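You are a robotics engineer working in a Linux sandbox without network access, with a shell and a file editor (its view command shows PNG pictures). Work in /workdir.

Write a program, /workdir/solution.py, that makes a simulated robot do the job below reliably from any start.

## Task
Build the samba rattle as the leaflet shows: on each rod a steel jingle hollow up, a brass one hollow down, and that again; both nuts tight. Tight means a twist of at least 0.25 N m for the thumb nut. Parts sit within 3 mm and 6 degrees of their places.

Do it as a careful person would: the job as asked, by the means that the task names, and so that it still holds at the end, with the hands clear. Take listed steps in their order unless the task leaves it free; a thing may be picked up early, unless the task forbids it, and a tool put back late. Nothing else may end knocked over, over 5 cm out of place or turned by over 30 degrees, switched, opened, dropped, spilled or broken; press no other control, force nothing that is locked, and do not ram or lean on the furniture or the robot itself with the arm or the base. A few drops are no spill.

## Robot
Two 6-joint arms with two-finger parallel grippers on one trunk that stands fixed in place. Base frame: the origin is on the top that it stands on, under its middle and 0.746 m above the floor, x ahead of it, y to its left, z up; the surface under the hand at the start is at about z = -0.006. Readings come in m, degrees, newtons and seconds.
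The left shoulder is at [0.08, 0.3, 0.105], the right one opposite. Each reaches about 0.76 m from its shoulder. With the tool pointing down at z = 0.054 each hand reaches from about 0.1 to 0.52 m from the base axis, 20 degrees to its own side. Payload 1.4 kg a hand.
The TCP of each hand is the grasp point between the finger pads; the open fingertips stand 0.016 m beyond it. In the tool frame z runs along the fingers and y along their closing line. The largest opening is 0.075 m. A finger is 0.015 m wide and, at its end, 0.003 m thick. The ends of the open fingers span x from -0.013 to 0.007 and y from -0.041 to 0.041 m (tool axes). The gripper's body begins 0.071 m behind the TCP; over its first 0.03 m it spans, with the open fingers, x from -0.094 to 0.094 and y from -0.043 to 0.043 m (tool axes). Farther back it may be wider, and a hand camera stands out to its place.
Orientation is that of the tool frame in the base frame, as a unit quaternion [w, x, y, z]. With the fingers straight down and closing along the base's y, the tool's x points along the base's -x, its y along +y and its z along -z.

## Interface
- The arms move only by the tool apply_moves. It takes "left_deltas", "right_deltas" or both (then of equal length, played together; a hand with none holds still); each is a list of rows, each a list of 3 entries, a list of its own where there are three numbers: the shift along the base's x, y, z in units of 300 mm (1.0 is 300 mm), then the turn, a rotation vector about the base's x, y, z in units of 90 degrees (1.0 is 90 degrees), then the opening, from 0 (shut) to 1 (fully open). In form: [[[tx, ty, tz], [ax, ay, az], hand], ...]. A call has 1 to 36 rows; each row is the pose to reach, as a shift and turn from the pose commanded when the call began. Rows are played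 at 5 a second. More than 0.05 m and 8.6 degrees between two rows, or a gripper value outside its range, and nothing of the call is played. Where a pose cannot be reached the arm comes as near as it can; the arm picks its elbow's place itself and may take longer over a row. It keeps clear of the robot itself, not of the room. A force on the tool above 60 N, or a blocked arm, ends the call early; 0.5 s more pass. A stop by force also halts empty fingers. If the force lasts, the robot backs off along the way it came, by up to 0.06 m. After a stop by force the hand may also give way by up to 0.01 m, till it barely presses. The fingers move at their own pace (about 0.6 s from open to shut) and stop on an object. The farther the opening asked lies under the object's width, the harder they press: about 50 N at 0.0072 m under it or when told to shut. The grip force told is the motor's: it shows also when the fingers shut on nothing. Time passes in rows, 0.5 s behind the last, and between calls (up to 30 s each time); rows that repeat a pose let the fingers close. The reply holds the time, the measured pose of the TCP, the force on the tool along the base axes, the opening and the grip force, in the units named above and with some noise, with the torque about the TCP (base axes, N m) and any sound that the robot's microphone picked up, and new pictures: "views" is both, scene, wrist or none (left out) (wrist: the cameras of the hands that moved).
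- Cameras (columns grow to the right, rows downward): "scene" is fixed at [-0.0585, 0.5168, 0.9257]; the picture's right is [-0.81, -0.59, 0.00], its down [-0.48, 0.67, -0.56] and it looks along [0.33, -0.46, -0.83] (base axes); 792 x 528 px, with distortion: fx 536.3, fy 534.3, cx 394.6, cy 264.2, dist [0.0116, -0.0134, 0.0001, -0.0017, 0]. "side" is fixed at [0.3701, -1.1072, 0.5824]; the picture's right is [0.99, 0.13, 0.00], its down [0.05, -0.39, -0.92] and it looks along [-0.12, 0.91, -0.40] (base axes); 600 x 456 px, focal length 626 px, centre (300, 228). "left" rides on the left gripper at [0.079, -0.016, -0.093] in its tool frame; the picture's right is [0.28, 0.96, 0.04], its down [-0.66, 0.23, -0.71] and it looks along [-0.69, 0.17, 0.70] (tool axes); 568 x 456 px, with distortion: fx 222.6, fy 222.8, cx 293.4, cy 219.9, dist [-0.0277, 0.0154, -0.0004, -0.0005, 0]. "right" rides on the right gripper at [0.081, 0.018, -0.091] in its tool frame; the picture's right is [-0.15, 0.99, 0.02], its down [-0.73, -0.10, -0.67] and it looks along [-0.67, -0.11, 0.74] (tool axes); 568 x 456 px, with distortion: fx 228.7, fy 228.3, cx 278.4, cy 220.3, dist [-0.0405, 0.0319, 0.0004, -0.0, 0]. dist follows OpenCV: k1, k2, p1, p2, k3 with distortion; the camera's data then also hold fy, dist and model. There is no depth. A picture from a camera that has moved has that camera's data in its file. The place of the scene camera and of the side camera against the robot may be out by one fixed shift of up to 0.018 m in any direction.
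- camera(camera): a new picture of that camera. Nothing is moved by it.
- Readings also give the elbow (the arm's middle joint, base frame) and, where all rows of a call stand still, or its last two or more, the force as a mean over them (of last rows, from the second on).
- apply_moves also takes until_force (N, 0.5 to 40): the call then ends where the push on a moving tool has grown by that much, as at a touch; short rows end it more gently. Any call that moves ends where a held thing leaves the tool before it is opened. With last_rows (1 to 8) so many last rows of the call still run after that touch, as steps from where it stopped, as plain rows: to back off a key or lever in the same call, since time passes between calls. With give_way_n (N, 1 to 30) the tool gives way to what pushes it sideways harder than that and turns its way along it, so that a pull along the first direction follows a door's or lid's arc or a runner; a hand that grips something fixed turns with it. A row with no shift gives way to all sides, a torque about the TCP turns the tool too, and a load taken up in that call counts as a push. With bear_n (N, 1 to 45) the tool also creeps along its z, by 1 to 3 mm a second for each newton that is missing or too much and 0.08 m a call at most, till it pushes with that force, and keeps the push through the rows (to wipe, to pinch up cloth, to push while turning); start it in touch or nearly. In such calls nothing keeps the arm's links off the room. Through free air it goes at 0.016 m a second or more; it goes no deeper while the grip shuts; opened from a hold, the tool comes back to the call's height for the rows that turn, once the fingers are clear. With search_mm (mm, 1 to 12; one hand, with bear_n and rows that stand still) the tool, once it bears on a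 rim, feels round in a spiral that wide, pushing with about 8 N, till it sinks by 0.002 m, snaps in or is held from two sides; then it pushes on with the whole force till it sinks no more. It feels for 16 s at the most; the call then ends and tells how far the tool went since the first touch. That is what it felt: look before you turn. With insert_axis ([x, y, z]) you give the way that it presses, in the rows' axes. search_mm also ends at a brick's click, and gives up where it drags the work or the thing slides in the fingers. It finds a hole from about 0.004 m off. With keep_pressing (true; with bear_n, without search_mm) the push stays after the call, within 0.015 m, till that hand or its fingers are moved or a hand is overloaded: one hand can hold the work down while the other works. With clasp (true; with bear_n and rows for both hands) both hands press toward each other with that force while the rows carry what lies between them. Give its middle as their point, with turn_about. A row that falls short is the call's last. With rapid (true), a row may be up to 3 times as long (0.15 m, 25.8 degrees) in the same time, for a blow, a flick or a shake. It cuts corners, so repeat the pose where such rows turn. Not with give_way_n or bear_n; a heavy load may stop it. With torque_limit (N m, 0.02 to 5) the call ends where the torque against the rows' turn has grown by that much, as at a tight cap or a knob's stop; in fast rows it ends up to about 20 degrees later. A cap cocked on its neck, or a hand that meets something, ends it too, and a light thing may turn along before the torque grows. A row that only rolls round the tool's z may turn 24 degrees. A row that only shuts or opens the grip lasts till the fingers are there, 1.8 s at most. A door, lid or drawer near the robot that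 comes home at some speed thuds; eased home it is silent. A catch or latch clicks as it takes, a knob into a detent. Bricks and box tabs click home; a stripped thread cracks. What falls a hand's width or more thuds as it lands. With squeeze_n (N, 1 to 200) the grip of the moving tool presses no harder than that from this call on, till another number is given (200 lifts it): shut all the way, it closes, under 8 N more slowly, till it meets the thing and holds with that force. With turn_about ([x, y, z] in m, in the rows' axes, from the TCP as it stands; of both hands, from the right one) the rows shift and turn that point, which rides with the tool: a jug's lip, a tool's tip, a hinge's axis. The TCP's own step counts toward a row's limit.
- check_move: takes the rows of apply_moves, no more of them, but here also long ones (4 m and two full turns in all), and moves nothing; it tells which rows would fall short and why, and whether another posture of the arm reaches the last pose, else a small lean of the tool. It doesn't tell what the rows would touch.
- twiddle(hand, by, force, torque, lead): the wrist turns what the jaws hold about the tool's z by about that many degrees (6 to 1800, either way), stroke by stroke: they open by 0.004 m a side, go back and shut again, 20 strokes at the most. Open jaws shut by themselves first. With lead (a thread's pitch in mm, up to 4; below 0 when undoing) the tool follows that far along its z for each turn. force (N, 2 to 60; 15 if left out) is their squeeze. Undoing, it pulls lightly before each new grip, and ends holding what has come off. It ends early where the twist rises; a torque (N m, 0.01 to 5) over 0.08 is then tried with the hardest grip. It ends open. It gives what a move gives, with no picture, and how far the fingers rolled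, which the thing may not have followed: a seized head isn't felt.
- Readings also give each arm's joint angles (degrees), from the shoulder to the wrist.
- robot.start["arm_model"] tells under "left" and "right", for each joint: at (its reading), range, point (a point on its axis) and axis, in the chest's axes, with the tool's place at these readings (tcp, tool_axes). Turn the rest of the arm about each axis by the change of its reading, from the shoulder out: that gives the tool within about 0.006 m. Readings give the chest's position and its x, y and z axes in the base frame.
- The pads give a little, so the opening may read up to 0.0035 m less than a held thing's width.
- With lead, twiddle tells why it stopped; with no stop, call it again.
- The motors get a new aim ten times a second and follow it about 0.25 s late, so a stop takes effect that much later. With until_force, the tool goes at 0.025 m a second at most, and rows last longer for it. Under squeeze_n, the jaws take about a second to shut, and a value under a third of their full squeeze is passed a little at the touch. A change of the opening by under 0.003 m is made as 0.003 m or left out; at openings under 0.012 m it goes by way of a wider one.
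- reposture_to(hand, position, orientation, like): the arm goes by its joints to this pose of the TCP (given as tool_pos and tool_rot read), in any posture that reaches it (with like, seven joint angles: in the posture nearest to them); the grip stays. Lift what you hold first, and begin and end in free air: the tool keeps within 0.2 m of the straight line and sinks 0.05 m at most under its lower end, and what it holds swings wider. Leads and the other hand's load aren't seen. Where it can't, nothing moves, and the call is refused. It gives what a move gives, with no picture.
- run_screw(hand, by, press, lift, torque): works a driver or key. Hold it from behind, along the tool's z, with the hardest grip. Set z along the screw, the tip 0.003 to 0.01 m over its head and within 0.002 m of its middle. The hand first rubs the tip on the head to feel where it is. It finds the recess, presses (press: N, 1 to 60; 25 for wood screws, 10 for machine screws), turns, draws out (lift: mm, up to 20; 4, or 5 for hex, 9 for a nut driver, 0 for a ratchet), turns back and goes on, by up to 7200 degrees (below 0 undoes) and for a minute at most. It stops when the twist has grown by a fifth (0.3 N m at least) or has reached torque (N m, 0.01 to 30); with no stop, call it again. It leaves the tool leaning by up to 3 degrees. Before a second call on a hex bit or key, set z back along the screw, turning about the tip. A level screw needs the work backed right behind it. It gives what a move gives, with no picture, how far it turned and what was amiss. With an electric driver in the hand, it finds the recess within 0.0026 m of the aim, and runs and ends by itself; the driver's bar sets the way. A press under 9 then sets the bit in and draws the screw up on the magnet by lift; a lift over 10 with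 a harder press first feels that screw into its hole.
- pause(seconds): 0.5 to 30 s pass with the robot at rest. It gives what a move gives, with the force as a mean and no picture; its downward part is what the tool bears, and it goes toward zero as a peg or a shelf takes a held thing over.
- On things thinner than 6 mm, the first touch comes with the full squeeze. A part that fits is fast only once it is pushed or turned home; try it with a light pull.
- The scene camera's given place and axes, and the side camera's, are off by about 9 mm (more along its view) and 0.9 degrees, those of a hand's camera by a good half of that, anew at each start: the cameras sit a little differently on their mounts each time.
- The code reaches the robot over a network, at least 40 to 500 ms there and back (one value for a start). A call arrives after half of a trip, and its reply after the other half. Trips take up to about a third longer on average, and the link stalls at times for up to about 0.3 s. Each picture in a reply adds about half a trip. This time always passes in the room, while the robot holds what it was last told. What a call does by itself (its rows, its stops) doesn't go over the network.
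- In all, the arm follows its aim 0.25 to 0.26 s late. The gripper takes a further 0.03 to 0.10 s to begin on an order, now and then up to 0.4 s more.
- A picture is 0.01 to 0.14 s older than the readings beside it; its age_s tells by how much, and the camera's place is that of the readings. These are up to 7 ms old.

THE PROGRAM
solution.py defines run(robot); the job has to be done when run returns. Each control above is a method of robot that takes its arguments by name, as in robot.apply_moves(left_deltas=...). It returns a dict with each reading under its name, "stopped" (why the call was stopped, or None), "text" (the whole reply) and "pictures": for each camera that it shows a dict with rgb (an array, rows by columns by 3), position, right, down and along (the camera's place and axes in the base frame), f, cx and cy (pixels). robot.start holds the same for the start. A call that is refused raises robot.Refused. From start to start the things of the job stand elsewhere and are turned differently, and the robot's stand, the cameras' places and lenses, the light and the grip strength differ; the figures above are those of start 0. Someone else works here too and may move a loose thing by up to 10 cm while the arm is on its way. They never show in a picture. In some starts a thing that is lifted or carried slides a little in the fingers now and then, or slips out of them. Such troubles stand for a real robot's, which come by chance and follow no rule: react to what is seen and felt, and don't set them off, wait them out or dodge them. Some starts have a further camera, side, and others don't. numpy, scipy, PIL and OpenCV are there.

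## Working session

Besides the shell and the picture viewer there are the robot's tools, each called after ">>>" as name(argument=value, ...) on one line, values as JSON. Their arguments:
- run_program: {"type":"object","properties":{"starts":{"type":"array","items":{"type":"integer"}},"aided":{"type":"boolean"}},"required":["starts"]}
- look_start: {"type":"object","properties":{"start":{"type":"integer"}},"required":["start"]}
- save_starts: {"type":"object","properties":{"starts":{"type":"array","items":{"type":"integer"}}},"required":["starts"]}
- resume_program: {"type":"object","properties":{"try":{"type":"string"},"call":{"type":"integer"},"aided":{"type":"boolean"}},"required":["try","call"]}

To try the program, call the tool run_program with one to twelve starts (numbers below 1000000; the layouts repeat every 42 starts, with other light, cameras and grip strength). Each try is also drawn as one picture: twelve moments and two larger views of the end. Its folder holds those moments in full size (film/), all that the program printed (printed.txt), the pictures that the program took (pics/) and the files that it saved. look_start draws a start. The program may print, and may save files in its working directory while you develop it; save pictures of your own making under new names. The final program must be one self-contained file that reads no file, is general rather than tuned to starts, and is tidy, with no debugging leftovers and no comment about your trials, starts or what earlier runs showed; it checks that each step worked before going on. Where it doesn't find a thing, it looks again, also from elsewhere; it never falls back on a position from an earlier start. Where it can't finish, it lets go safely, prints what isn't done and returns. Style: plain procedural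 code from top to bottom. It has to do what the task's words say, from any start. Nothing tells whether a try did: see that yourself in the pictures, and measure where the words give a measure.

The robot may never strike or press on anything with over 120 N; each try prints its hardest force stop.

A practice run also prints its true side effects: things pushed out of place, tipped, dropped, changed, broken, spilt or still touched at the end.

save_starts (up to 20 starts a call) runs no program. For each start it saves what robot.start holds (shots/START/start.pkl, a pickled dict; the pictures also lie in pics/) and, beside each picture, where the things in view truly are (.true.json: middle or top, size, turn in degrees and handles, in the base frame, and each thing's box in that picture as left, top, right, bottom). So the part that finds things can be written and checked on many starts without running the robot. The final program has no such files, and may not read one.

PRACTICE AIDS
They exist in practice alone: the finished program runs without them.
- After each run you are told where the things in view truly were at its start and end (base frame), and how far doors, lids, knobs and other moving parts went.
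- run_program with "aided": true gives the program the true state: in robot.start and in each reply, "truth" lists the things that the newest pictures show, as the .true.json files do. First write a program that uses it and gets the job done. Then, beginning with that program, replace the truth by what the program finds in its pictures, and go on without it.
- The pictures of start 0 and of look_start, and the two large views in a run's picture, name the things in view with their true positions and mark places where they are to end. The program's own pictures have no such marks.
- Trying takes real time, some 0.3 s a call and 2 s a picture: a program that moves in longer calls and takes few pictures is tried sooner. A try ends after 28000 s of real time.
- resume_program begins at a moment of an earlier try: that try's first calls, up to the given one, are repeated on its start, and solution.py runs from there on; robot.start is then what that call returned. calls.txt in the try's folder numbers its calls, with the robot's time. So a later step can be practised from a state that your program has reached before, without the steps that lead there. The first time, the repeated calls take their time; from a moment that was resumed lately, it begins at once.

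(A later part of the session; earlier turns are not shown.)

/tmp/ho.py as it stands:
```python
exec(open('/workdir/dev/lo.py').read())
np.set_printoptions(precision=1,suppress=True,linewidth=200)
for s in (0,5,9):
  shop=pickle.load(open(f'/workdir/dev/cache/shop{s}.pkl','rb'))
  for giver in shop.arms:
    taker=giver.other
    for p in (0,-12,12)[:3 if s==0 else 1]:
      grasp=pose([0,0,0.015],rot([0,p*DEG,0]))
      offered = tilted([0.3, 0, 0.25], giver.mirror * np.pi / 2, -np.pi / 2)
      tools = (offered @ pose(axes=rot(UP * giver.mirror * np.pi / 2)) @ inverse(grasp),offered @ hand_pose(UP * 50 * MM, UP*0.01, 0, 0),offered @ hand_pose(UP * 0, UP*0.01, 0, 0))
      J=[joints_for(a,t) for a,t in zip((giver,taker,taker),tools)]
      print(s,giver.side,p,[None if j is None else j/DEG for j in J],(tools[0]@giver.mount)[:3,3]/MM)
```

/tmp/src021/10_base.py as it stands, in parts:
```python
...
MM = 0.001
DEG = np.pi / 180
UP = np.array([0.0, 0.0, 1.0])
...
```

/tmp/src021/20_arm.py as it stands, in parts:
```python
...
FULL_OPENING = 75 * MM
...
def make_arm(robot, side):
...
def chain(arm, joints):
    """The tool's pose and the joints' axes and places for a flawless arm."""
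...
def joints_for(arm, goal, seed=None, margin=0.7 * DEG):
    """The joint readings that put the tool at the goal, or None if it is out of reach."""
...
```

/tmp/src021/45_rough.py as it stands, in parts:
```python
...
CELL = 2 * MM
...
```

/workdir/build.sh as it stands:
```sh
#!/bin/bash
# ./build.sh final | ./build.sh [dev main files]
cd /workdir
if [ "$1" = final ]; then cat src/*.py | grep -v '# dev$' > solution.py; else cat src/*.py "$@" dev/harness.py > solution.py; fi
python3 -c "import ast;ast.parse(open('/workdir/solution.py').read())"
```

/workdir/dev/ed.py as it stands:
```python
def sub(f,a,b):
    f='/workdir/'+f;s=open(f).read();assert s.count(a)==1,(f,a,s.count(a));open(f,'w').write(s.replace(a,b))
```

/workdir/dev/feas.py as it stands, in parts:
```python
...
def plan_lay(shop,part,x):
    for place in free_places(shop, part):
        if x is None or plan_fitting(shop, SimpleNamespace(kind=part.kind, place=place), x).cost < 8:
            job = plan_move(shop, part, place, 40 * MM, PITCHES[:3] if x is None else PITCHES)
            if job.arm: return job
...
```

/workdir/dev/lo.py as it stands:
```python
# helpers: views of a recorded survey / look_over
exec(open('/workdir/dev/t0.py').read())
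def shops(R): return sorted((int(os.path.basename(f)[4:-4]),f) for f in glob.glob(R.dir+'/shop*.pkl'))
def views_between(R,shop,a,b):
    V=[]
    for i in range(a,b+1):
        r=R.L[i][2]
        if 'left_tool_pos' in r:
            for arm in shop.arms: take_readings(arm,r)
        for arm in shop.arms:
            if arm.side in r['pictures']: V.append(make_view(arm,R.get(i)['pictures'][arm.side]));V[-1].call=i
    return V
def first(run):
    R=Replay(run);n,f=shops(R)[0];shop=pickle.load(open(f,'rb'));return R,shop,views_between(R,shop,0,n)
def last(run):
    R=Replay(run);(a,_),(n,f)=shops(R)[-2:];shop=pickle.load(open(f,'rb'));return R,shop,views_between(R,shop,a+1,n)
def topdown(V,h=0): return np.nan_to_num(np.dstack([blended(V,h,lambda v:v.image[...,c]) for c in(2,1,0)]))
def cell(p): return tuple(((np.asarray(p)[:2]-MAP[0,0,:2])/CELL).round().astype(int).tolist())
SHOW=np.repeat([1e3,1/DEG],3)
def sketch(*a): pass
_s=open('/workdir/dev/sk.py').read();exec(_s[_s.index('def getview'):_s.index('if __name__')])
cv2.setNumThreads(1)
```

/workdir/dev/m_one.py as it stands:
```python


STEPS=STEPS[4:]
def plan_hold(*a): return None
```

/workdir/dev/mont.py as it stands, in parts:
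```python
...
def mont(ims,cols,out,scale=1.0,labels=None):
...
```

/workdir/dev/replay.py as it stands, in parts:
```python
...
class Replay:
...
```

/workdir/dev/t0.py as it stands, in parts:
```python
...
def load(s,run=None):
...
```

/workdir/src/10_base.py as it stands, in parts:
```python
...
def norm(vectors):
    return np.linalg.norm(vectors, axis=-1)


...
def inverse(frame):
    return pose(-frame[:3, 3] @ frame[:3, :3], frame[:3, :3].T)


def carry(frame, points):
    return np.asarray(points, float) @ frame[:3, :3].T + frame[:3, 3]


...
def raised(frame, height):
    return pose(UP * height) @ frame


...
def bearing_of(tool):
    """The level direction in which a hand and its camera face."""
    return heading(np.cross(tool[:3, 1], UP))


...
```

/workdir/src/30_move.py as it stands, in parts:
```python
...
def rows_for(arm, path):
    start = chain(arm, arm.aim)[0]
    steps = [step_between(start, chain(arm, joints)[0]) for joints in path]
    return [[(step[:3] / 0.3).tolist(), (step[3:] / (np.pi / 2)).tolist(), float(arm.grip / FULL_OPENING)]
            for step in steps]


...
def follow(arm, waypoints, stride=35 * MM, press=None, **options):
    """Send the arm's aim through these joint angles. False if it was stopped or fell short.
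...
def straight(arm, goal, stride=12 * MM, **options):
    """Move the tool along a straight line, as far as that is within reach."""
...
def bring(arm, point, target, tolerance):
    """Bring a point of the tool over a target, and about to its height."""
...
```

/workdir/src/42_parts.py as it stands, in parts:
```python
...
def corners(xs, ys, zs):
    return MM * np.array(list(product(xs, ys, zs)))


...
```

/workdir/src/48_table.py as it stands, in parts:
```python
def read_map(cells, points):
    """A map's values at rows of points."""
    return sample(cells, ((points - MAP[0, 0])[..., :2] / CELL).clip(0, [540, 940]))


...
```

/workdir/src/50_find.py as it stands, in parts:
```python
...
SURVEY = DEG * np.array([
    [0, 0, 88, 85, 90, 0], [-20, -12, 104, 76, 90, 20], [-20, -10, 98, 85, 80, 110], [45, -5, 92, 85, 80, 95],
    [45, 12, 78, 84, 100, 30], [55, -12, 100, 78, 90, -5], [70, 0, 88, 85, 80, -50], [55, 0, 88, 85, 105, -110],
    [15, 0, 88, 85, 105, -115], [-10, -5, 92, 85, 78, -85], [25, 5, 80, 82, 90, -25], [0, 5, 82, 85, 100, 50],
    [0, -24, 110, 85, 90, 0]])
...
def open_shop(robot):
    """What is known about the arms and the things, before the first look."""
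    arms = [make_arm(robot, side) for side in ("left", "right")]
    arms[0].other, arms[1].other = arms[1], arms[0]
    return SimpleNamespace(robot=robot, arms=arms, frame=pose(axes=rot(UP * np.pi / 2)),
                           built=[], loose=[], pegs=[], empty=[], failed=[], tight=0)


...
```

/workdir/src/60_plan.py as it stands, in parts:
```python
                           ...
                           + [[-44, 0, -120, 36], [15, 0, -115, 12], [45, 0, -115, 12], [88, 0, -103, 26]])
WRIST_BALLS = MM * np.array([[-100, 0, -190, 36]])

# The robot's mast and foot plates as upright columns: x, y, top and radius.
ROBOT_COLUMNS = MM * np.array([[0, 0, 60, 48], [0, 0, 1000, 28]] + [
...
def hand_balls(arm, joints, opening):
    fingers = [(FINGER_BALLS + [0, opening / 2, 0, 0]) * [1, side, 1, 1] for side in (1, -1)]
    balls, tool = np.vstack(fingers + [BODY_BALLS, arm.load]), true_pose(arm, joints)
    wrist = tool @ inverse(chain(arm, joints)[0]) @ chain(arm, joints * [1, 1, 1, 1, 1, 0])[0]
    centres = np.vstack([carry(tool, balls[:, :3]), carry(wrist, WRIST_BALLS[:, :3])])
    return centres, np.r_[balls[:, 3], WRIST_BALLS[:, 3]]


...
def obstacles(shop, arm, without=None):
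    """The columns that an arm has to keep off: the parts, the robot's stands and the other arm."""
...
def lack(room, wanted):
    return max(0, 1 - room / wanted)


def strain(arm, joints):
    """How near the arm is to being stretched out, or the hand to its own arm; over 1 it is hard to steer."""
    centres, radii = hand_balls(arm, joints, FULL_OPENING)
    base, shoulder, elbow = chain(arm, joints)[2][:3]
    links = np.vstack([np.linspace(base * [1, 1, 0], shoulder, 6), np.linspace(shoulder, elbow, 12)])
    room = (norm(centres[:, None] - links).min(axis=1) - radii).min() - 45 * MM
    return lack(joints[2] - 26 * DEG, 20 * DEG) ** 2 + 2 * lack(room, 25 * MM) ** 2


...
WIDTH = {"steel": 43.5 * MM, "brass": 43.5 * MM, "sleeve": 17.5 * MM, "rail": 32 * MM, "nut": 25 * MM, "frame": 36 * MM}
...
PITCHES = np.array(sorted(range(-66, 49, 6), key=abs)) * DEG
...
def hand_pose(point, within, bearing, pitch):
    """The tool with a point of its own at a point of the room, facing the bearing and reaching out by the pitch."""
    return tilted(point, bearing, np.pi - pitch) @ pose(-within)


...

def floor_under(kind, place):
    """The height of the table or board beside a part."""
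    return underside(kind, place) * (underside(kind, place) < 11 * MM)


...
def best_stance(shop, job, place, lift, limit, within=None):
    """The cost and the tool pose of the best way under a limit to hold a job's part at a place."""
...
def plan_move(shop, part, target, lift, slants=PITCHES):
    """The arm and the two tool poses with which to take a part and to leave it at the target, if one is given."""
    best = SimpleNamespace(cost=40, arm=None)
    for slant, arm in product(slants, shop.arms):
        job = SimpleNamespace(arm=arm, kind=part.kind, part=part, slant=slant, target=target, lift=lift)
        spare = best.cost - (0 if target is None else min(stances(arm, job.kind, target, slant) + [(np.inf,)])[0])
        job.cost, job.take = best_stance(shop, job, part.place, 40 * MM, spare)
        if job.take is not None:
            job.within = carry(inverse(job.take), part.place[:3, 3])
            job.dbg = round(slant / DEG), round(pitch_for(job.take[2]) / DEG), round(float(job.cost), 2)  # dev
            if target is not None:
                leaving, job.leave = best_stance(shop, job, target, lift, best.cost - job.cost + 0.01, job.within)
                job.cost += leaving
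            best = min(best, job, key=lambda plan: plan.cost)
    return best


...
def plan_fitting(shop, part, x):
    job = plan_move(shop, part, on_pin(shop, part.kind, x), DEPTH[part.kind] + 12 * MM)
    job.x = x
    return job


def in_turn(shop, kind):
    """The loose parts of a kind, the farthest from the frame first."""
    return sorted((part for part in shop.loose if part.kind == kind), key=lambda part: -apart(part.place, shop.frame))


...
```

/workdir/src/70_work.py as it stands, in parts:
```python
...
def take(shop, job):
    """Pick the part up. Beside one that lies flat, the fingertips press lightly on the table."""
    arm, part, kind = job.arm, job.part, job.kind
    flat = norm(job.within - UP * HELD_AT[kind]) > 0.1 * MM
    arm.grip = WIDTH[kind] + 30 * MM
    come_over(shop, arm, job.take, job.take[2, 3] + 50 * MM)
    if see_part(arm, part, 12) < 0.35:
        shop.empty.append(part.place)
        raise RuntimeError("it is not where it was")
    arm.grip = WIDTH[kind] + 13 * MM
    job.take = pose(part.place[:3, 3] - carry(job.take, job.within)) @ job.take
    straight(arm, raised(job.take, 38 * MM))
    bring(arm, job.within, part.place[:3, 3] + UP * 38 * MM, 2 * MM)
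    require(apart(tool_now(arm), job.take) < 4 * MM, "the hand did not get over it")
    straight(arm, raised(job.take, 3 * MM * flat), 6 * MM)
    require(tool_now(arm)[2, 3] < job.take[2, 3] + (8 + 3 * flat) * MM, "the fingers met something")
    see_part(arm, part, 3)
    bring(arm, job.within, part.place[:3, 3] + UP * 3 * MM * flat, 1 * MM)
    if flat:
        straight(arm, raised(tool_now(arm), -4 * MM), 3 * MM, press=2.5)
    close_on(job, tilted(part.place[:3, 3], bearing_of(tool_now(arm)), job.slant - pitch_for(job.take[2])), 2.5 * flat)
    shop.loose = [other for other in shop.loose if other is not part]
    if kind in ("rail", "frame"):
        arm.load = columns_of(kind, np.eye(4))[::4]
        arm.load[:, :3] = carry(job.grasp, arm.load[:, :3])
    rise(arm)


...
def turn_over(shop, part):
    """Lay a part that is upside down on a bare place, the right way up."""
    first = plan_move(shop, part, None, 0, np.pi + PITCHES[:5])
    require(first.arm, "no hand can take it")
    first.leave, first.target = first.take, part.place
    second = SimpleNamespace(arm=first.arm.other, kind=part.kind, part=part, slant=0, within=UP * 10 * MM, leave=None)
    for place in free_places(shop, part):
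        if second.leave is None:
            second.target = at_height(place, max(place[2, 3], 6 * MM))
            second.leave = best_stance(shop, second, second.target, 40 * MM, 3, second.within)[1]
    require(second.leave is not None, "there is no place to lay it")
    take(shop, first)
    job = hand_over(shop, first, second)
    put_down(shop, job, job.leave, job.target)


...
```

```bash
cd /workdir && sed -i 's/rot(UP \* giver.mirror \* np.pi \/ 2)) @ inverse/rot(-UP * giver.mirror * np.pi \/ 2)) @ inverse/; s/tilted(\[0.3, 0, 0.25\]/tilted([0.29, 0, 0.25]/' /tmp/ho.py src/70_work.py && sed -i 's/np.pi + PITCHES\[:5\]/np.pi + PITCHES[:3]/' src/70_work.py && python3 /tmp/ho.py | cut -c1-160 | head -4; cat dev/replay.py | head -50
```

```text
0 left 0 [None, array([ 16.4, -21.1, 138.8, -27.4,  14.6,  -0.3]), array([ 26.8, -16.2, 135.8, -29.7,  25. ,   0.1])] [374.4 116.  233.7]
0 left -12 [None, array([ 16.4, -21.1, 138.8, -27.4,  14.6,  -0.3]), array([ 26.8, -16.2, 135.8, -29.7,  25. ,   0.1])] [348.4 131.  233.7]
0 left 12 [None, array([ 16.4, -21.1, 138.8, -27.4,  14.6,  -0.3]), array([ 26.8, -16.2, 135.8, -29.7,  25. ,   0.1])] [396.7  95.9 233.7]
0 right 0 [None, array([ 18.6, -24.4, 140.8, -30.3,  19.4,   0.9]), array([ 29.3, -19.1, 137.5, -32.7,  30.1,   1.2])] [365.9 -98.8 226.5]
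import pickle,glob,cv2,numpy as np,sys,os
sys.path.insert(0,'/workdir/dev')
from mont import mont
np.set_printoptions(precision=2,suppress=True,linewidth=200)
def source(extra=()):
    return ''.join(open(f).read() for f in sorted(glob.glob('/workdir/src/*.py'))+list(extra))
class End(BaseException): pass
class Replay:
    class Refused(Exception): pass
    def __init__(s,run):
        s.dir=f'/workdir/runs/{run}';s.L=pickle.load(open(s.dir+'/log.pkl','rb'));s.i=0
        for c in('left','right','scene','side'):
            fs=sorted(glob.glob(f'{s.dir}/pics/*_{c}.png'),key=lambda f:int(os.path.basename(f).split('_')[0]))
            ps=[r['pictures'][c] for _,_,r in s.L if c in r['pictures']]
            for p,f in zip(ps[::-1],fs[::-1]):p['file']=f
        s.start=s.get(0)
    def get(s,i):
        r=dict(s.L[i][2]);r['pictures']={c:{**p,'rgb':cv2.imread(p['file'])[...,::-1].copy()} for c,p in r['pictures'].items() if 'file' in p};return r
    def __getattr__(s,name):
        if name.startswith('__'): raise AttributeError(name)
        def f(**kw):
            if name=='check_move' and (s.i+1>=len(s.L) or s.L[s.i+1][0]!=name): return dict(text='',stopped=None,pictures={})
            s.i+=1
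            while s.i<len(s.L) and name!='check_move' and s.L[s.i][0]=='check_move': s.i+=1
            if s.i>=len(s.L) or s.L[s.i][0]!=name: raise End(s.i)
            if 'refused' in s.L[s.i][2]: raise s.Refused(s.L[s.i][2]['refused'])
            return s.get(s.i)
        return f
```

```bash
cd /workdir && sed -i 's/rot(-UP \* giver.mirror \* np.pi \/ 2)) @ inverse/rot(UP * giver.mirror * np.pi \/ 2)) @ inverse/; s/tilted(\[0.29, 0, 0.25\]/tilted([0.3, 0, 0.25]/' src/70_work.py; sort -n /tmp/f0.txt /tmp/f1.txt | tail -n +19 | cut -c1-330
```

```text
18 aw0.57 t57  h0/p30s120 h6/p0s180 | sleeve106l c2.5 (-6, -6, 2.49)
19 aw0.66 t72  h12/p0s180 h0/p36s120 | nut-106l c8.1 (-24, -24, 7.38)
20 aw0.47 t54  h0/p0s180 h0/p0s180 | 
21 aw0.75 t79  h6/p0s180 h0/p24s120 | sleeve106l c2.5 (-12, -12, 2.4); nut-106r c2.7 (36, 36, 1.96)
22 aw0.48 t67  h0/p0s180 h0/p0s180 | sleeve106l c3.3 (-54, 36, 0.8)
23 aw0.34 t82  h0/p0s180 h0/p12s150 | nut106l c2.8 (36, 36, 2.03); nut-106r c3.6 (42, 42, 2.59)
24 aw0.41 t62  h0/p0s180 h0/p0s180 | sleeve106l c4.9 (-12, -12, 4.59)
25 aw0.68 t57  h0/p36s120 h12/p0s180 | 
26 aw0.93 t32  h0/p42s90 h24/p0s180 | rail0l c11.2 (-30, -30, 9.52)
27 aw0.47 t74  h0/p0s180 h0/p18s150 | 
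28 aw0.63 t57  h0/p0s180 h0/p0s180 | 
29 aw1.82 t37  h0/p30s60 h18/p0s180 | FRAME [204. 394.] 170 ->left [140.  30.] 60 c6.8 (6, 6, 5.63) aw0.73
30 aw0.22 t71  h18/p0s180 h0/p18s150 | nut-106r c3.7 (-54, 36, 0.74)
31 aw0.24 t63  h0/p0s180 h0/p6s180 | 
32 aw0.54 t49  h0/p0s180 h0/p0s180 | 
33 aw0.27 t43  h0/p0s180 h0/p0s180 | 
34 aw0.68 t58  h0/p0s180 h0/p18s120 | 
35 aw0.18 t49  h0/p0s180 h0/p0s180 | 
36 aw0.23 t58  h0/p0s180 h0/p0s180 | 
37 aw0.22 t61  h0/p0s180 h0/p0s180 | 
38 aw0.08 t62  h0/p0s180 h0/p0s180 | 
39 aw0.25 t43  h0/p0s180 h0/p0s180 | 
```

```bash
cd /workdir && cat > dev/why.py <<'E'
exec(open('/workdir/dev/lo.py').read())
np.set_printoptions(precision=0,suppress=True,linewidth=200)
def why(shop,job,tool,lift):
    arm=job.arm;columns=obstacles(shop,arm,without=job.part)
    for h in (0,lift):
        joints=joints_for(arm,raised(tool,h));centres,radii=hand_balls(arm,joints,WIDTH[job.kind]+13*MM)
        beside = norm(centres[:, None, :2] - columns[:, :2]) - columns[:, 3];over = centres[:, 2:] - columns[:, 2]
        gaps = np.hypot(beside.clip(0), over.clip(0)) + np.maximum(beside, over).clip(None, 0)-radii[:,None]
        i,k=np.unravel_index(gaps.argmin(),gaps.shape)
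        boards = np.hypot(read_map(shop.bare, centres[None])[0].clip(0), (centres[:, 2] - 12 * MM).clip(0)) - radii
        w=(read_map(shop.table, centres[None])[0] - radii + 0.1 * centres[:, 2])
        print('  ',joints/DEG,f'things {gaps.min()/MM:.0f} ball{i} col',columns[k]/MM,f'ground {((centres[:, 2] - 1.5 * radii).min() + 5 * MM)/MM:.0f} boards {boards[radii>9*MM].min()/MM:.0f} walls {w.min()/MM:.0f} ball{w.argmin()} strain {strain(arm,joints):.2f}')
    return hand_balls(arm,joints_for(arm,tool),WIDTH[job.kind]+13*MM)
ims=[]
for spec in sys.argv[1:]:
    s,kind=spec.split(':');shop=pickle.load(open(f'/workdir/dev/cache/shop{s}.pkl','rb'))
    P=[SimpleNamespace(kind='frame',place=shop.frame)] if kind=='frame' else in_turn(shop,kind)
    job=max((plan_move(shop,p,None,0,PITCHES[:3] if kind=='frame' else PITCHES) if kind!='rail' else plan_fitting(shop,p,0) for p in P),key=lambda j:j.cost)
    print(spec,job.arm.side,job.part.place[:3,3]/MM,job.dbg,'bearing',round(bearing_of(job.take)/DEG));C,R=why(shop,job,job.take,40*MM)
    im=np.dstack([(shop.table>0)*120,(shop.bare>3*MM)*120,(shop.bare>3*MM)*120]).astype(np.uint8)
    for c in obstacles(shop,job.arm): cv2.circle(im,cell(c),int(c[3]/CELL),(255,255,255),1)
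    for c,r in zip(C,R): cv2.circle(im,cell(c),int(r/CELL),(0,0,255),1)
    ims.append(im[150:800,50:450])
mont(ims,4,'/tmp/a.png',1,sys.argv[1:])
E
python3 dev/why.py 19:nut 24:sleeve 26:rail 29:frame; tail -n1 /tmp/f0.txt /tmp/f1.txt
```

```text
19:nut left [139. 329.  10.] (-24, -24, 7.38) bearing -40
   [ 17.  -5. 146.  60.  97. -25.] things 11 ball10 col [233. 314.  24.  17.] ground 7 boards 19 walls 11 ball41 strain 2.59
   [ 17. -11. 140.  72.  97. -26.] things 36 ball13 col [ 84. 322.  20.  12.] ground 47 boards 59 walls 15 ball41 strain 3.26
24:sleeve left [ 20. -75.  22.] (-12, -12, 4.59) bearing -21
   [85. 33. 86. 65. 79. 69.] things 10 ball0 col [ 0.  0. 60. 48.] ground 15 boards 43 walls -28 ball41 strain 0.00
   [85. 31. 80. 73. 79. 69.] things 10 ball0 col [ 0.  0. 60. 48.] ground 55 boards 82 walls -24 ball41 strain 0.00
26:rail left [158. 328.  17.] (-30, -30, 9.52) bearing 100
   [-65.  -5. 147.  61.  75.  28.] things 18 ball10 col [ 84. 388.  20.  12.] ground 12 boards 18 walls 1 ball33 strain 3.03
   [-64. -11. 142.  73.  75.  29.] things 29 ball30 col [226. 421.  89.   3.] ground 52 boards 58 walls 5 ball33 strain 3.67
29:frame left [204. 394.   0.] (0, 0, 5.42) bearing -10
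   [-24.  -3. 136.  52.  93. -39.] things 43 ball6 col [218. 493.  27.  22.] ground 8 boards 38 walls -43 ball38 strain 0.00
   [-23.  -8. 130.  62.  93. -39.] things 53 ball0 col [218. 493.  27.  22.] ground 48 boards 78 walls -39 ball38 strain 0.00
==> /tmp/f0.txt <==
38 aw0.08 t62  h0/p0s180 h0/p0s180 | 

==> /tmp/f1.txt <==
39 aw0.25 t43  h0/p0s180 h0/p0s180 | 
```

View /tmp/a.png

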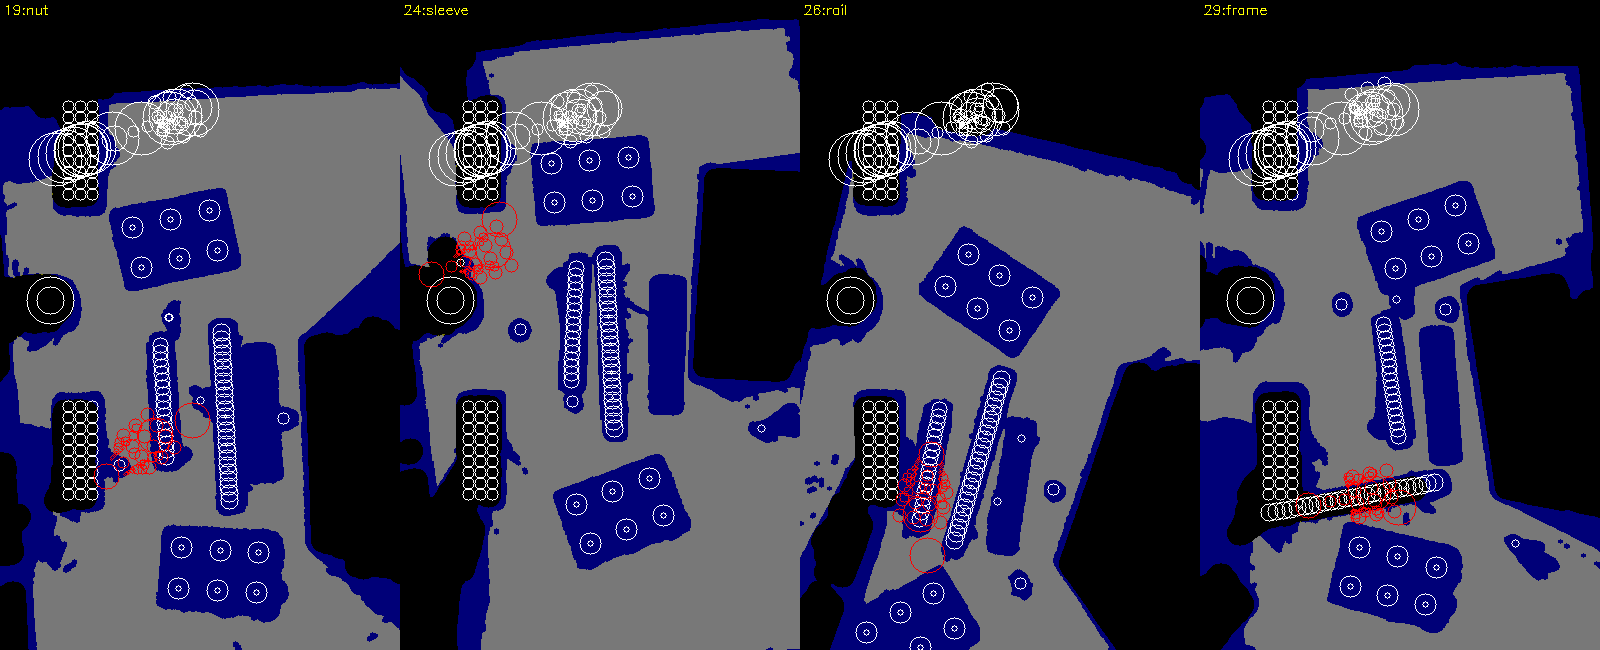

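```bash
cd /workdir && cat > dev/m_probe.py <<'E'


def run(robot):
    shop=open_shop(robot);arm=shop.arms[0];rng=np.random.default_rng(int(robot.start['left_tool_pos'][2]*1e5));out=[]
    arm.grip=45*MM;follow(arm,[SURVEY[0]])
    while len(out)<260:
        r,turn,pitch,z=rng.uniform([0.06,-1.9,-1.15,0.005],[0.17,1.9,0.85,0.09])
        tool=hand_pose(arm.points[0]*[1,1,0]+[r,0,z],UP*0.01,turn,pitch);j=joints_for(arm,tool,margin=2*DEG)
        if j is None or not 0.02<strain(arm,j)<14: continue
        path=np.linspace(arm.aim,j,9)[1:]
        try: t=robot.check_move(left_deltas=rows_for(arm,path))['text']
        except robot.Refused as e: t='REFUSED '+str(e)
        out.append((r,turn,pitch,z,j,t))
    _pk.dump(out,open('probe.pkl','wb'))
E
./build.sh dev/m_probe.py; cat /tmp/f0.txt /tmp/f1.txt | grep '^4[01]'
```

```text
41 aw0.73 t75  h18/p0s180 h0/p30s105 | 
```

>>> run_program(starts=[0,1])

```text
start 0: the program ran to its end; ended at 106 s after 261 calls; force stops 0; side effects: none; picture: runs/022_start0/film.png
truly, at the start (base frame, m): rattle frame middle [0.332, 0.11, 0.038], turned -91.0 degrees; steel jingle middle [0.188, 0.419, 0.016], turned -68.0 degrees; steel jingle middle [0.261, 0.449, 0.016], turned -86.0 degrees; steel jingle middle [0.334, 0.479, 0.016], turned 107.0 degrees; steel jingle middle [0.22, 0.344, 0.016], turned 96.0 degrees; steel jingle middle [0.292, 0.376, 0.016], turned 116.0 degrees; steel jingle middle [0.364, 0.405, 0.016], turned 106.0 degrees; brass jingle middle [0.232, -0.216, 0.015], turned -103.0 degrees; brass jingle middle [0.307, -0.236, 0.015], turned 92.0 degrees; brass jingle middle [0.383, -0.256, 0.015], turned -109.0 degrees; brass jingle middle [0.211, -0.293, 0.015], turned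 -91.0 degrees; brass jingle middle [0.287, -0.314, 0.015], turned 72.0 degrees; brass jingle middle [0.362, -0.333, 0.015], turned -83.0 degrees; top rail middle [0.182, 0.142, 0.013], turned -89.0 degrees; spacer sleeve middle [0.359, -0.102, 0.016], turned 150.0 degrees; spacer sleeve middle [0.179, -0.051, 0.016], turned -43.0 degrees
truly, at the end (base frame, m): rattle frame middle [0.332, 0.11, 0.038], turned -91.0 degrees; steel jingle middle [0.188, 0.419, 0.016], turned -68.0 degrees; steel jingle middle [0.261, 0.449, 0.016], turned -86.0 degrees; steel jingle middle [0.334, 0.479, 0.016], turned 107.0 degrees; steel jingle middle [0.22, 0.344, 0.016], turned 96.0 degrees; steel jingle middle [0.292, 0.376, 0.016], turned 116.0 degrees; steel jingle middle [0.364, 0.405, 0.016], turned 106.0 degrees; brass jingle middle [0.232, -0.216, 0.015], turned -103.0 degrees; brass jingle middle [0.307, -0.236, 0.015], turned 92.0 degrees; brass jingle middle [0.383, -0.256, 0.015], turned -109.0 degrees; brass jingle middle [0.211, -0.293, 0.015], turned -91.0 degrees; brass jingle middle [0.287, -0.314, 0.015], turned 72.0 degrees; brass jingle middle [0.362, -0.333, 0.015], turned -83.0 degrees; top rail middle [0.182, 0.142, 0.013], turned -89.0 degrees; spacer sleeve middle [0.359, -0.102, 0.016], turned 150.0 degrees; spacer sleeve middle [0.179, -0.051, 0.016], turned -43.0 degrees
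cpu 3

start 1: the program ran to its end; ended at 46 s after 261 calls; force stops 0; side effects: none; picture: runs/022_start1/film.png
truly, at the start (base frame, m): rattle frame middle [0.335, 0.052, 0.043], turned -80.0 degrees; steel jingle middle [0.272, 0.379, 0.021], turned 99.0 degrees; steel jingle middle [0.339, 0.419, 0.021], turned 122.0 degrees; steel jingle middle [0.406, 0.459, 0.021], turned 111.0 degrees; steel jingle middle [0.312, 0.31, 0.021], turned -66.0 degrees; steel jingle middle [0.381, 0.35, 0.021], turned -70.0 degrees; steel jingle middle [0.447, 0.391, 0.021], turned -56.0 degrees; brass jingle middle [0.233, -0.228, 0.02], turned -73.0 degrees; brass jingle middle [0.31, -0.212, 0.02], turned -101.0 degrees; brass jingle middle [0.386, -0.194, 0.02], turned 91.0 degrees; brass jingle middle [0.251, -0.306, 0.02], turned 120.0 degrees; brass jingle middle [0.327, -0.289, 0.02], turned -82.0 degrees; brass jingle middle [0.404, -0.273, 0.02], turned -91.0 degrees; top rail middle [0.231, 0.057, 0.018], turned 98.0 degrees; spacer sleeve middle [0.229, -0.115, 0.021], turned -116.0 degrees; spacer sleeve middle [0.433, -0.376, 0.021], turned 26.0 degrees
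truly, at the end (base frame, m): rattle frame middle [0.335, 0.052, 0.043], turned -80.0 degrees; steel jingle middle [0.272, 0.379, 0.021], turned 99.0 degrees; steel jingle middle [0.339, 0.419, 0.021], turned 122.0 degrees; steel jingle middle [0.406, 0.459, 0.021], turned 111.0 degrees; steel jingle middle [0.312, 0.31, 0.021], turned -66.0 degrees; steel jingle middle [0.381, 0.35, 0.021], turned -70.0 degrees; steel jingle middle [0.447, 0.391, 0.021], turned -56.0 degrees; brass jingle middle [0.233, -0.228, 0.02], turned -73.0 degrees; brass jingle middle [0.31, -0.212, 0.02], turned -101.0 degrees; brass jingle middle [0.386, -0.194, 0.02], turned 91.0 degrees; brass jingle middle [0.251, -0.306, 0.02], turned 120.0 degrees; brass jingle middle [0.327, -0.289, 0.02], turned -82.0 degrees; brass jingle middle [0.404, -0.273, 0.02], turned -91.0 degrees; top rail middle [0.231, 0.057, 0.018], turned 98.0 degrees; spacer sleeve middle [0.229, -0.115, 0.021], turned -116.0 degrees; spacer sleeve middle [0.433, -0.376, 0.021], turned 26.0 degrees
cpu 3
```

```bash
cd /workdir && cat > /tmp/pr.py <<'E'
exec(open('/workdir/dev/lo.py').read())
import re
D=sum([pickle.load(open(f'runs/022_start{s}/probe.pkl','rb')) for s in(0,1)],[])
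for t,n in Counter(re.sub(r'-?[\d.]+','#',d[5])[:420] for d in D).most_common(6): print(n,t)
print([d[5] for d in D if 'short' in d[5]][3])
E
python3 /tmp/pr.py
```

```text
317 every row is in reach
109 left hand would fall short: row # (row #: the arm would meet the robot's body; short by # m and # degrees; no clear posture reaches the last pose from here; it does with the tool turned by [#, #, #] degrees about the base axes)
32 left hand would fall short: row #, # (row #: the arm would meet the robot's body; short by # m and # degrees; no clear posture reaches the last pose from here; it does with the tool turned by [#, #, #] degrees about the base axes)
23 left hand would fall short: row # (row #: the arm would meet the robot's body; short by # m and # degrees; no clear posture reaches the last pose from here)
22 left hand would fall short: row #, # (row #: the arm would meet the robot's body; short by # m and # degrees; no clear posture reaches the last pose from here)
9 left hand would fall short: row #, #, # (row #: the arm would meet the robot's body; short by # m and # degrees; no clear posture reaches the last pose from here)
left hand would fall short: row 6, 7, 8 (row 6: the arm would meet the robot's body; short by 0.008 m and 1.0 degrees; no clear posture reaches the last pose from here)
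```

```bash
cd /workdir && cat > /tmp/pr.py <<'E'
exec(open('/workdir/dev/lo.py').read())
from scipy.optimize import minimize
D=sum([pickle.load(open(f'runs/022_start{s}/probe.pkl','rb')) for s in(0,1)],[])
arm=make_arm(Replay('022_start0'),'left')
print(arm.points/MM)
bad=np.array(['short' in d[5] for d in D]);J=np.array([d[4] for d in D])
G=[];L=[];T=[]
for j in J:
    c,r=hand_balls(arm,j,45*MM);base,sh,el=chain(arm,j)[2][:3]
    l=[np.linspace(base*[1,1,0],sh,12),np.linspace(sh,el,30)];L.append(l);T.append(chain(arm,j)[0])
    G.append([norm(c[:,None]-k).min(1)-r for k in l])
G=np.array(G)/MM;m=G.min((1,2))
for lo in range(0,80,5): k=(m>=lo)&(m<lo+5);print(lo,k.sum(),bad[k].sum(),end=' | ')
print()
groups={'fing':slice(0,26),'body':slice(26,38),'motor':slice(38,39),'brk':slice(39,41),'cam':slice(41,42),'wrist':slice(42,43)}
F=np.array([[G[:,l,g].min(1) for g in groups.values()] for l in(0,1)]).reshape(12,-1).T
print('min among good',dict(zip([l+g for l in('B','U') for g in groups],F[~bad].min(0).round())))
th=F[~bad].min(0);mm=(F-th).min(1);print('bad with margin',np.sort(mm[bad])[::-1][:40].round(),bad.sum())
pickle.dump((bad,J,L,T),open('/tmp/pr.pkl','wb'))
E
python3 /tmp/pr.py
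```

```text
[[ 60.  299.9  64.1]
 [ 80.  299.7 105. ]
 [192.9 298.5 343.7]
 [445.  295.9 350.8]
 [483.3 295.5 276.2]
 [443.3 295.7 241.5]]
0 2 2 | 5 17 16 | 10 31 28 | 15 30 24 | 20 45 34 | 25 50 35 | 30 53 28 | 35 46 22 | 40 45 9 | 45 42 3 | 50 44 1 | 55 36 1 | 60 30 0 | 65 21 0 | 70 12 0 | 75 13 0 | 
min among good {'Bfing': np.float64(38.0), 'Bbody': np.float64(36.0), 'Bmotor': np.float64(65.0), 'Bbrk': np.float64(41.0), 'Bcam': np.float64(19.0), 'Bwrist': np.float64(141.0), 'Ufing': np.float64(41.0), 'Ubody': np.float64(36.0), 'Umotor': np.float64(65.0), 'Ubrk': np.float64(41.0), 'Ucam': np.float64(8.0), 'Uwrist': np.float64(141.0)}
bad with margin [30. 30. 26. 25. 25. 23. 23. 23. 20. 19. 17. 16. 15. 15. 13. 13. 12. 10.  9.  9.  9.  9.  9.  8.  8.  7.  6.  6.  4.  3.  3.  3.  2.  1.  1.  1.  1.  1.  1.  0.] 203
```

```bash
cd /workdir && cat > /tmp/pr2.py <<'E'
exec(open('/workdir/dev/lo.py').read())
bad,J,L,T=pickle.load(open('/tmp/pr.pkl','rb'))
P=corners(range(-90,111,10),range(-60,61,10),range(-150,21,10))
Dm=np.array([[norm(carry(t,P)[:,None]-k).min(1) for k in l] for l,t in zip(L,T)],np.float32)/MM  # n,2,P
th=Dm[~bad].min(0);left=bad.copy()
for _ in range(7):
    hit=(Dm[left]<th).sum(0);l,p=np.unravel_index(hit.argmax(),hit.shape);print('BU'[l],P[p]/MM,th[l,p].round(),hit[l,p],left.sum());left&=~(Dm[:,l,p]<th[l,p])
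E
python3 /tmp/pr2.py
```

```text
B [-20.   0. -60.] 90.0 120 203
U [  70.  -20. -100.] 54.0 30 83
U [-10.   0. -30.] 84.0 13 53
B [ 70. -30. -70.] 52.0 9 40
B [ -40.    0. -150.] 113.0 8 31
U [ 100.  -10. -140.] 51.0 8 23
B [ 10.  60. -60.] 38.0 7 15
```

```bash
cd /workdir && cat > /tmp/pr2.py <<'E'
exec(open('/workdir/dev/lo.py').read())
from scipy.optimize import minimize
bad,J,L,T=pickle.load(open('/tmp/pr.pkl','rb'))
K=np.array([carry(inverse(t),np.vstack(l)) for l,t in zip(L,T)])/MM
def room(x):
    B=x[1:].reshape(-1,4);return (norm(K[:,:,None]-B[:,:3])-B[:,3]-(np.arange(42)<12)[:,None]*x[0]).min((1,2))
def f(x): r=room(x)/2.5;return 3*np.logaddexp(0,r[bad]).sum()+np.logaddexp(0,-r[~bad]).sum()
for x0 in([0,-20,0,-60,90,80,-15,-100,58],[0,-20,20,-60,80,-20,-20,-60,80,80,-15,-100,58,-50,0,-120,95]):
  x=minimize(f,np.array(x0,float),method='Powell').x;r=room(x)
  print(x[0].round(),x[1:].reshape(-1,4).round(),round(f(x)),np.sort(r[bad])[::-1][:10].round(),(r[~bad]<0).sum(),np.sort(r[~bad])[:10].round())
i=np.argsort(-r*bad-bad*100)[:6];print((J[i]/DEG).round())
E
python3 /tmp/pr2.py
```

```text
20.0 [[ -15.   -1.  -63.   79.]
 [  87.  -17. -122.   57.]] 127 [10.  5.  1. -0. -1. -1. -1. -1. -1. -1.] 26 [-12. -11. -11. -10. -10.  -9.  -9.  -8.  -6.  -4.]
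9.0 [[ -13.    6.  -49.   80.]
 [  -9.   -8.  -58.   81.]
 [  78.  -17.  -99.   56.]
 [ -29.    3. -170.  107.]] 88 [ 3.  2.  0. -2. -2. -2. -2. -2. -2. -2.] 24 [-9. -7. -5. -4. -4. -4. -4. -4. -3. -3.]
[[  1. -10. 135.  59.  90.  -2.]
 [ -2. -10. 136.  64.  90.   3.]
 [ -3.   4. 137.  62.  89.   2.]
 [ 20.  -8. 138.  67.  96. -21.]
 [-40. -11. 142.  70.  78.  28.]
 [  7. -39. 143.  73. 108.  81.]]
```

```bash
cd /workdir && python3 - <<'E'
exec(open('dev/ed.py').read())
sub('src/60_plan.py','''    centres, radii = hand_balls(arm, joints, FULL_OPENING)
    base, shoulder, elbow = chain(arm, joints)[2][:3]
    links = np.vstack([np.linspace(base * [1, 1, 0], shoulder, 6), np.linspace(shoulder, elbow, 12)])
    room = (norm(centres[:, None] - links).min(axis=1) - radii).min() - 45 * MM
    return lack(joints[2] - 26 * DEG, 20 * DEG) ** 2 + 2 * lack(room, 25 * MM) ** 2
''','''    tool, _, (base, shoulder, elbow, *_) = chain(arm, joints)
    centres = carry(tool, GUARD_BALLS[:, :3] * [1, arm.mirror, 1])
    room = min((norm(centres - np.linspace(end, shoulder, 20)[:, None]) - GUARD_BALLS[:, 3]).min() - extra
               for end, extra in ((base * [1, 1, 0], 9 * MM), (elbow, 0)))
    return lack(joints[2] - 26 * DEG, 20 * DEG) ** 2 + 1.5 * lack(room, 25 * MM) ** 2 + 5 * lack(room, 5 * MM)
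''')
sub('src/60_plan.py','''WRIST_BALLS = MM * np.array([[-100, 0, -190, 36]])
''','''WRIST_BALLS = MM * np.array([[-100, 0, -190, 36]])
GUARD_BALLS = MM * np.array([[-10, 0, -55, 82], [78, -17, -99, 57], [-29, 0, -170, 107]])    # kept off the own arm
''')
sub('src/60_plan.py','''best_stance(shop, job, part.place, 40 * MM, spare)''','''best_stance(shop, job, part.place, clearing(part.kind), spare)''')
sub('src/60_plan.py','''def floor_under(''','''def clearing(kind):
    """How far the open fingers must rise to be clear above a part."""
    return 38 * MM if kind in ("sleeve", "frame") else 25 * MM


def floor_under(''')
sub('src/70_work.py','''    straight(arm, raised(job.take, 38 * MM))
    bring(arm, job.within, part.place[:3, 3] + UP * 38 * MM, 2 * MM)''','''    straight(arm, raised(job.take, clearing(kind)))
    bring(arm, job.within, part.place[:3, 3] + UP * clearing(kind), 2 * MM)''')
sub('src/70_work.py','second.target, 40 * MM, 3,','second.target, clearing(part.kind), 3,')
sub('src/70_work.py','plan_move(shop, part, place, 40 * MM,','plan_move(shop, part, place, clearing(part.kind),')
E
sed -i 's/place, 40 \* MM, PITCHES/place, clearing(part.kind), PITCHES/' dev/feas.py; (python3 dev/feas.py x 19 23 drop13 drop22 > /tmp/f0.txt 2>&1 &); python3 dev/feas.py x 26 7 drop72 2>&1 | cut -c1-600; sleep 30; cut -c1-600 /tmp/f0.txt
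```

```text
26 aw0.93 t31  h0/p42s90 h24/p0s180 | rail0l c7.2 (-42, -42, 3.7)
7 aw0.32 t54  h0/p12s150 h18/p0s180 | 
Traceback (most recent call last):
  File "/workdir/dev/feas.py", line 19, in <module>
    job=next_job(shop,kind,pins)
  File "<string>", line 1194, in next_job
  File "<string>", line 1182, in plan_fitting
  File "<string>", line 1165, in plan_move
  File "<string>", line 1149, in best_stance
  File "<string>", line 987, in obstacles
AttributeError: 'types.SimpleNamespace' object has no attribute 'pegs'
19 aw0.66 t66  h12/p0s180 h0/p36s120 | nut-106l c3.0 (-36, -36, 1.61)
```

```bash
cd /workdir && pkill -f feas.py; printf '\n\nSTEPS=STEPS[4:]\n' > dev/m_one.py && ./build.sh dev/m_one.py && python3 -m pyflakes solution.py 2>&1 | head; rm -rf /tmp/src022; cp -r src /tmp/src022
```

```text
python3.13: No module named pyflakes
```

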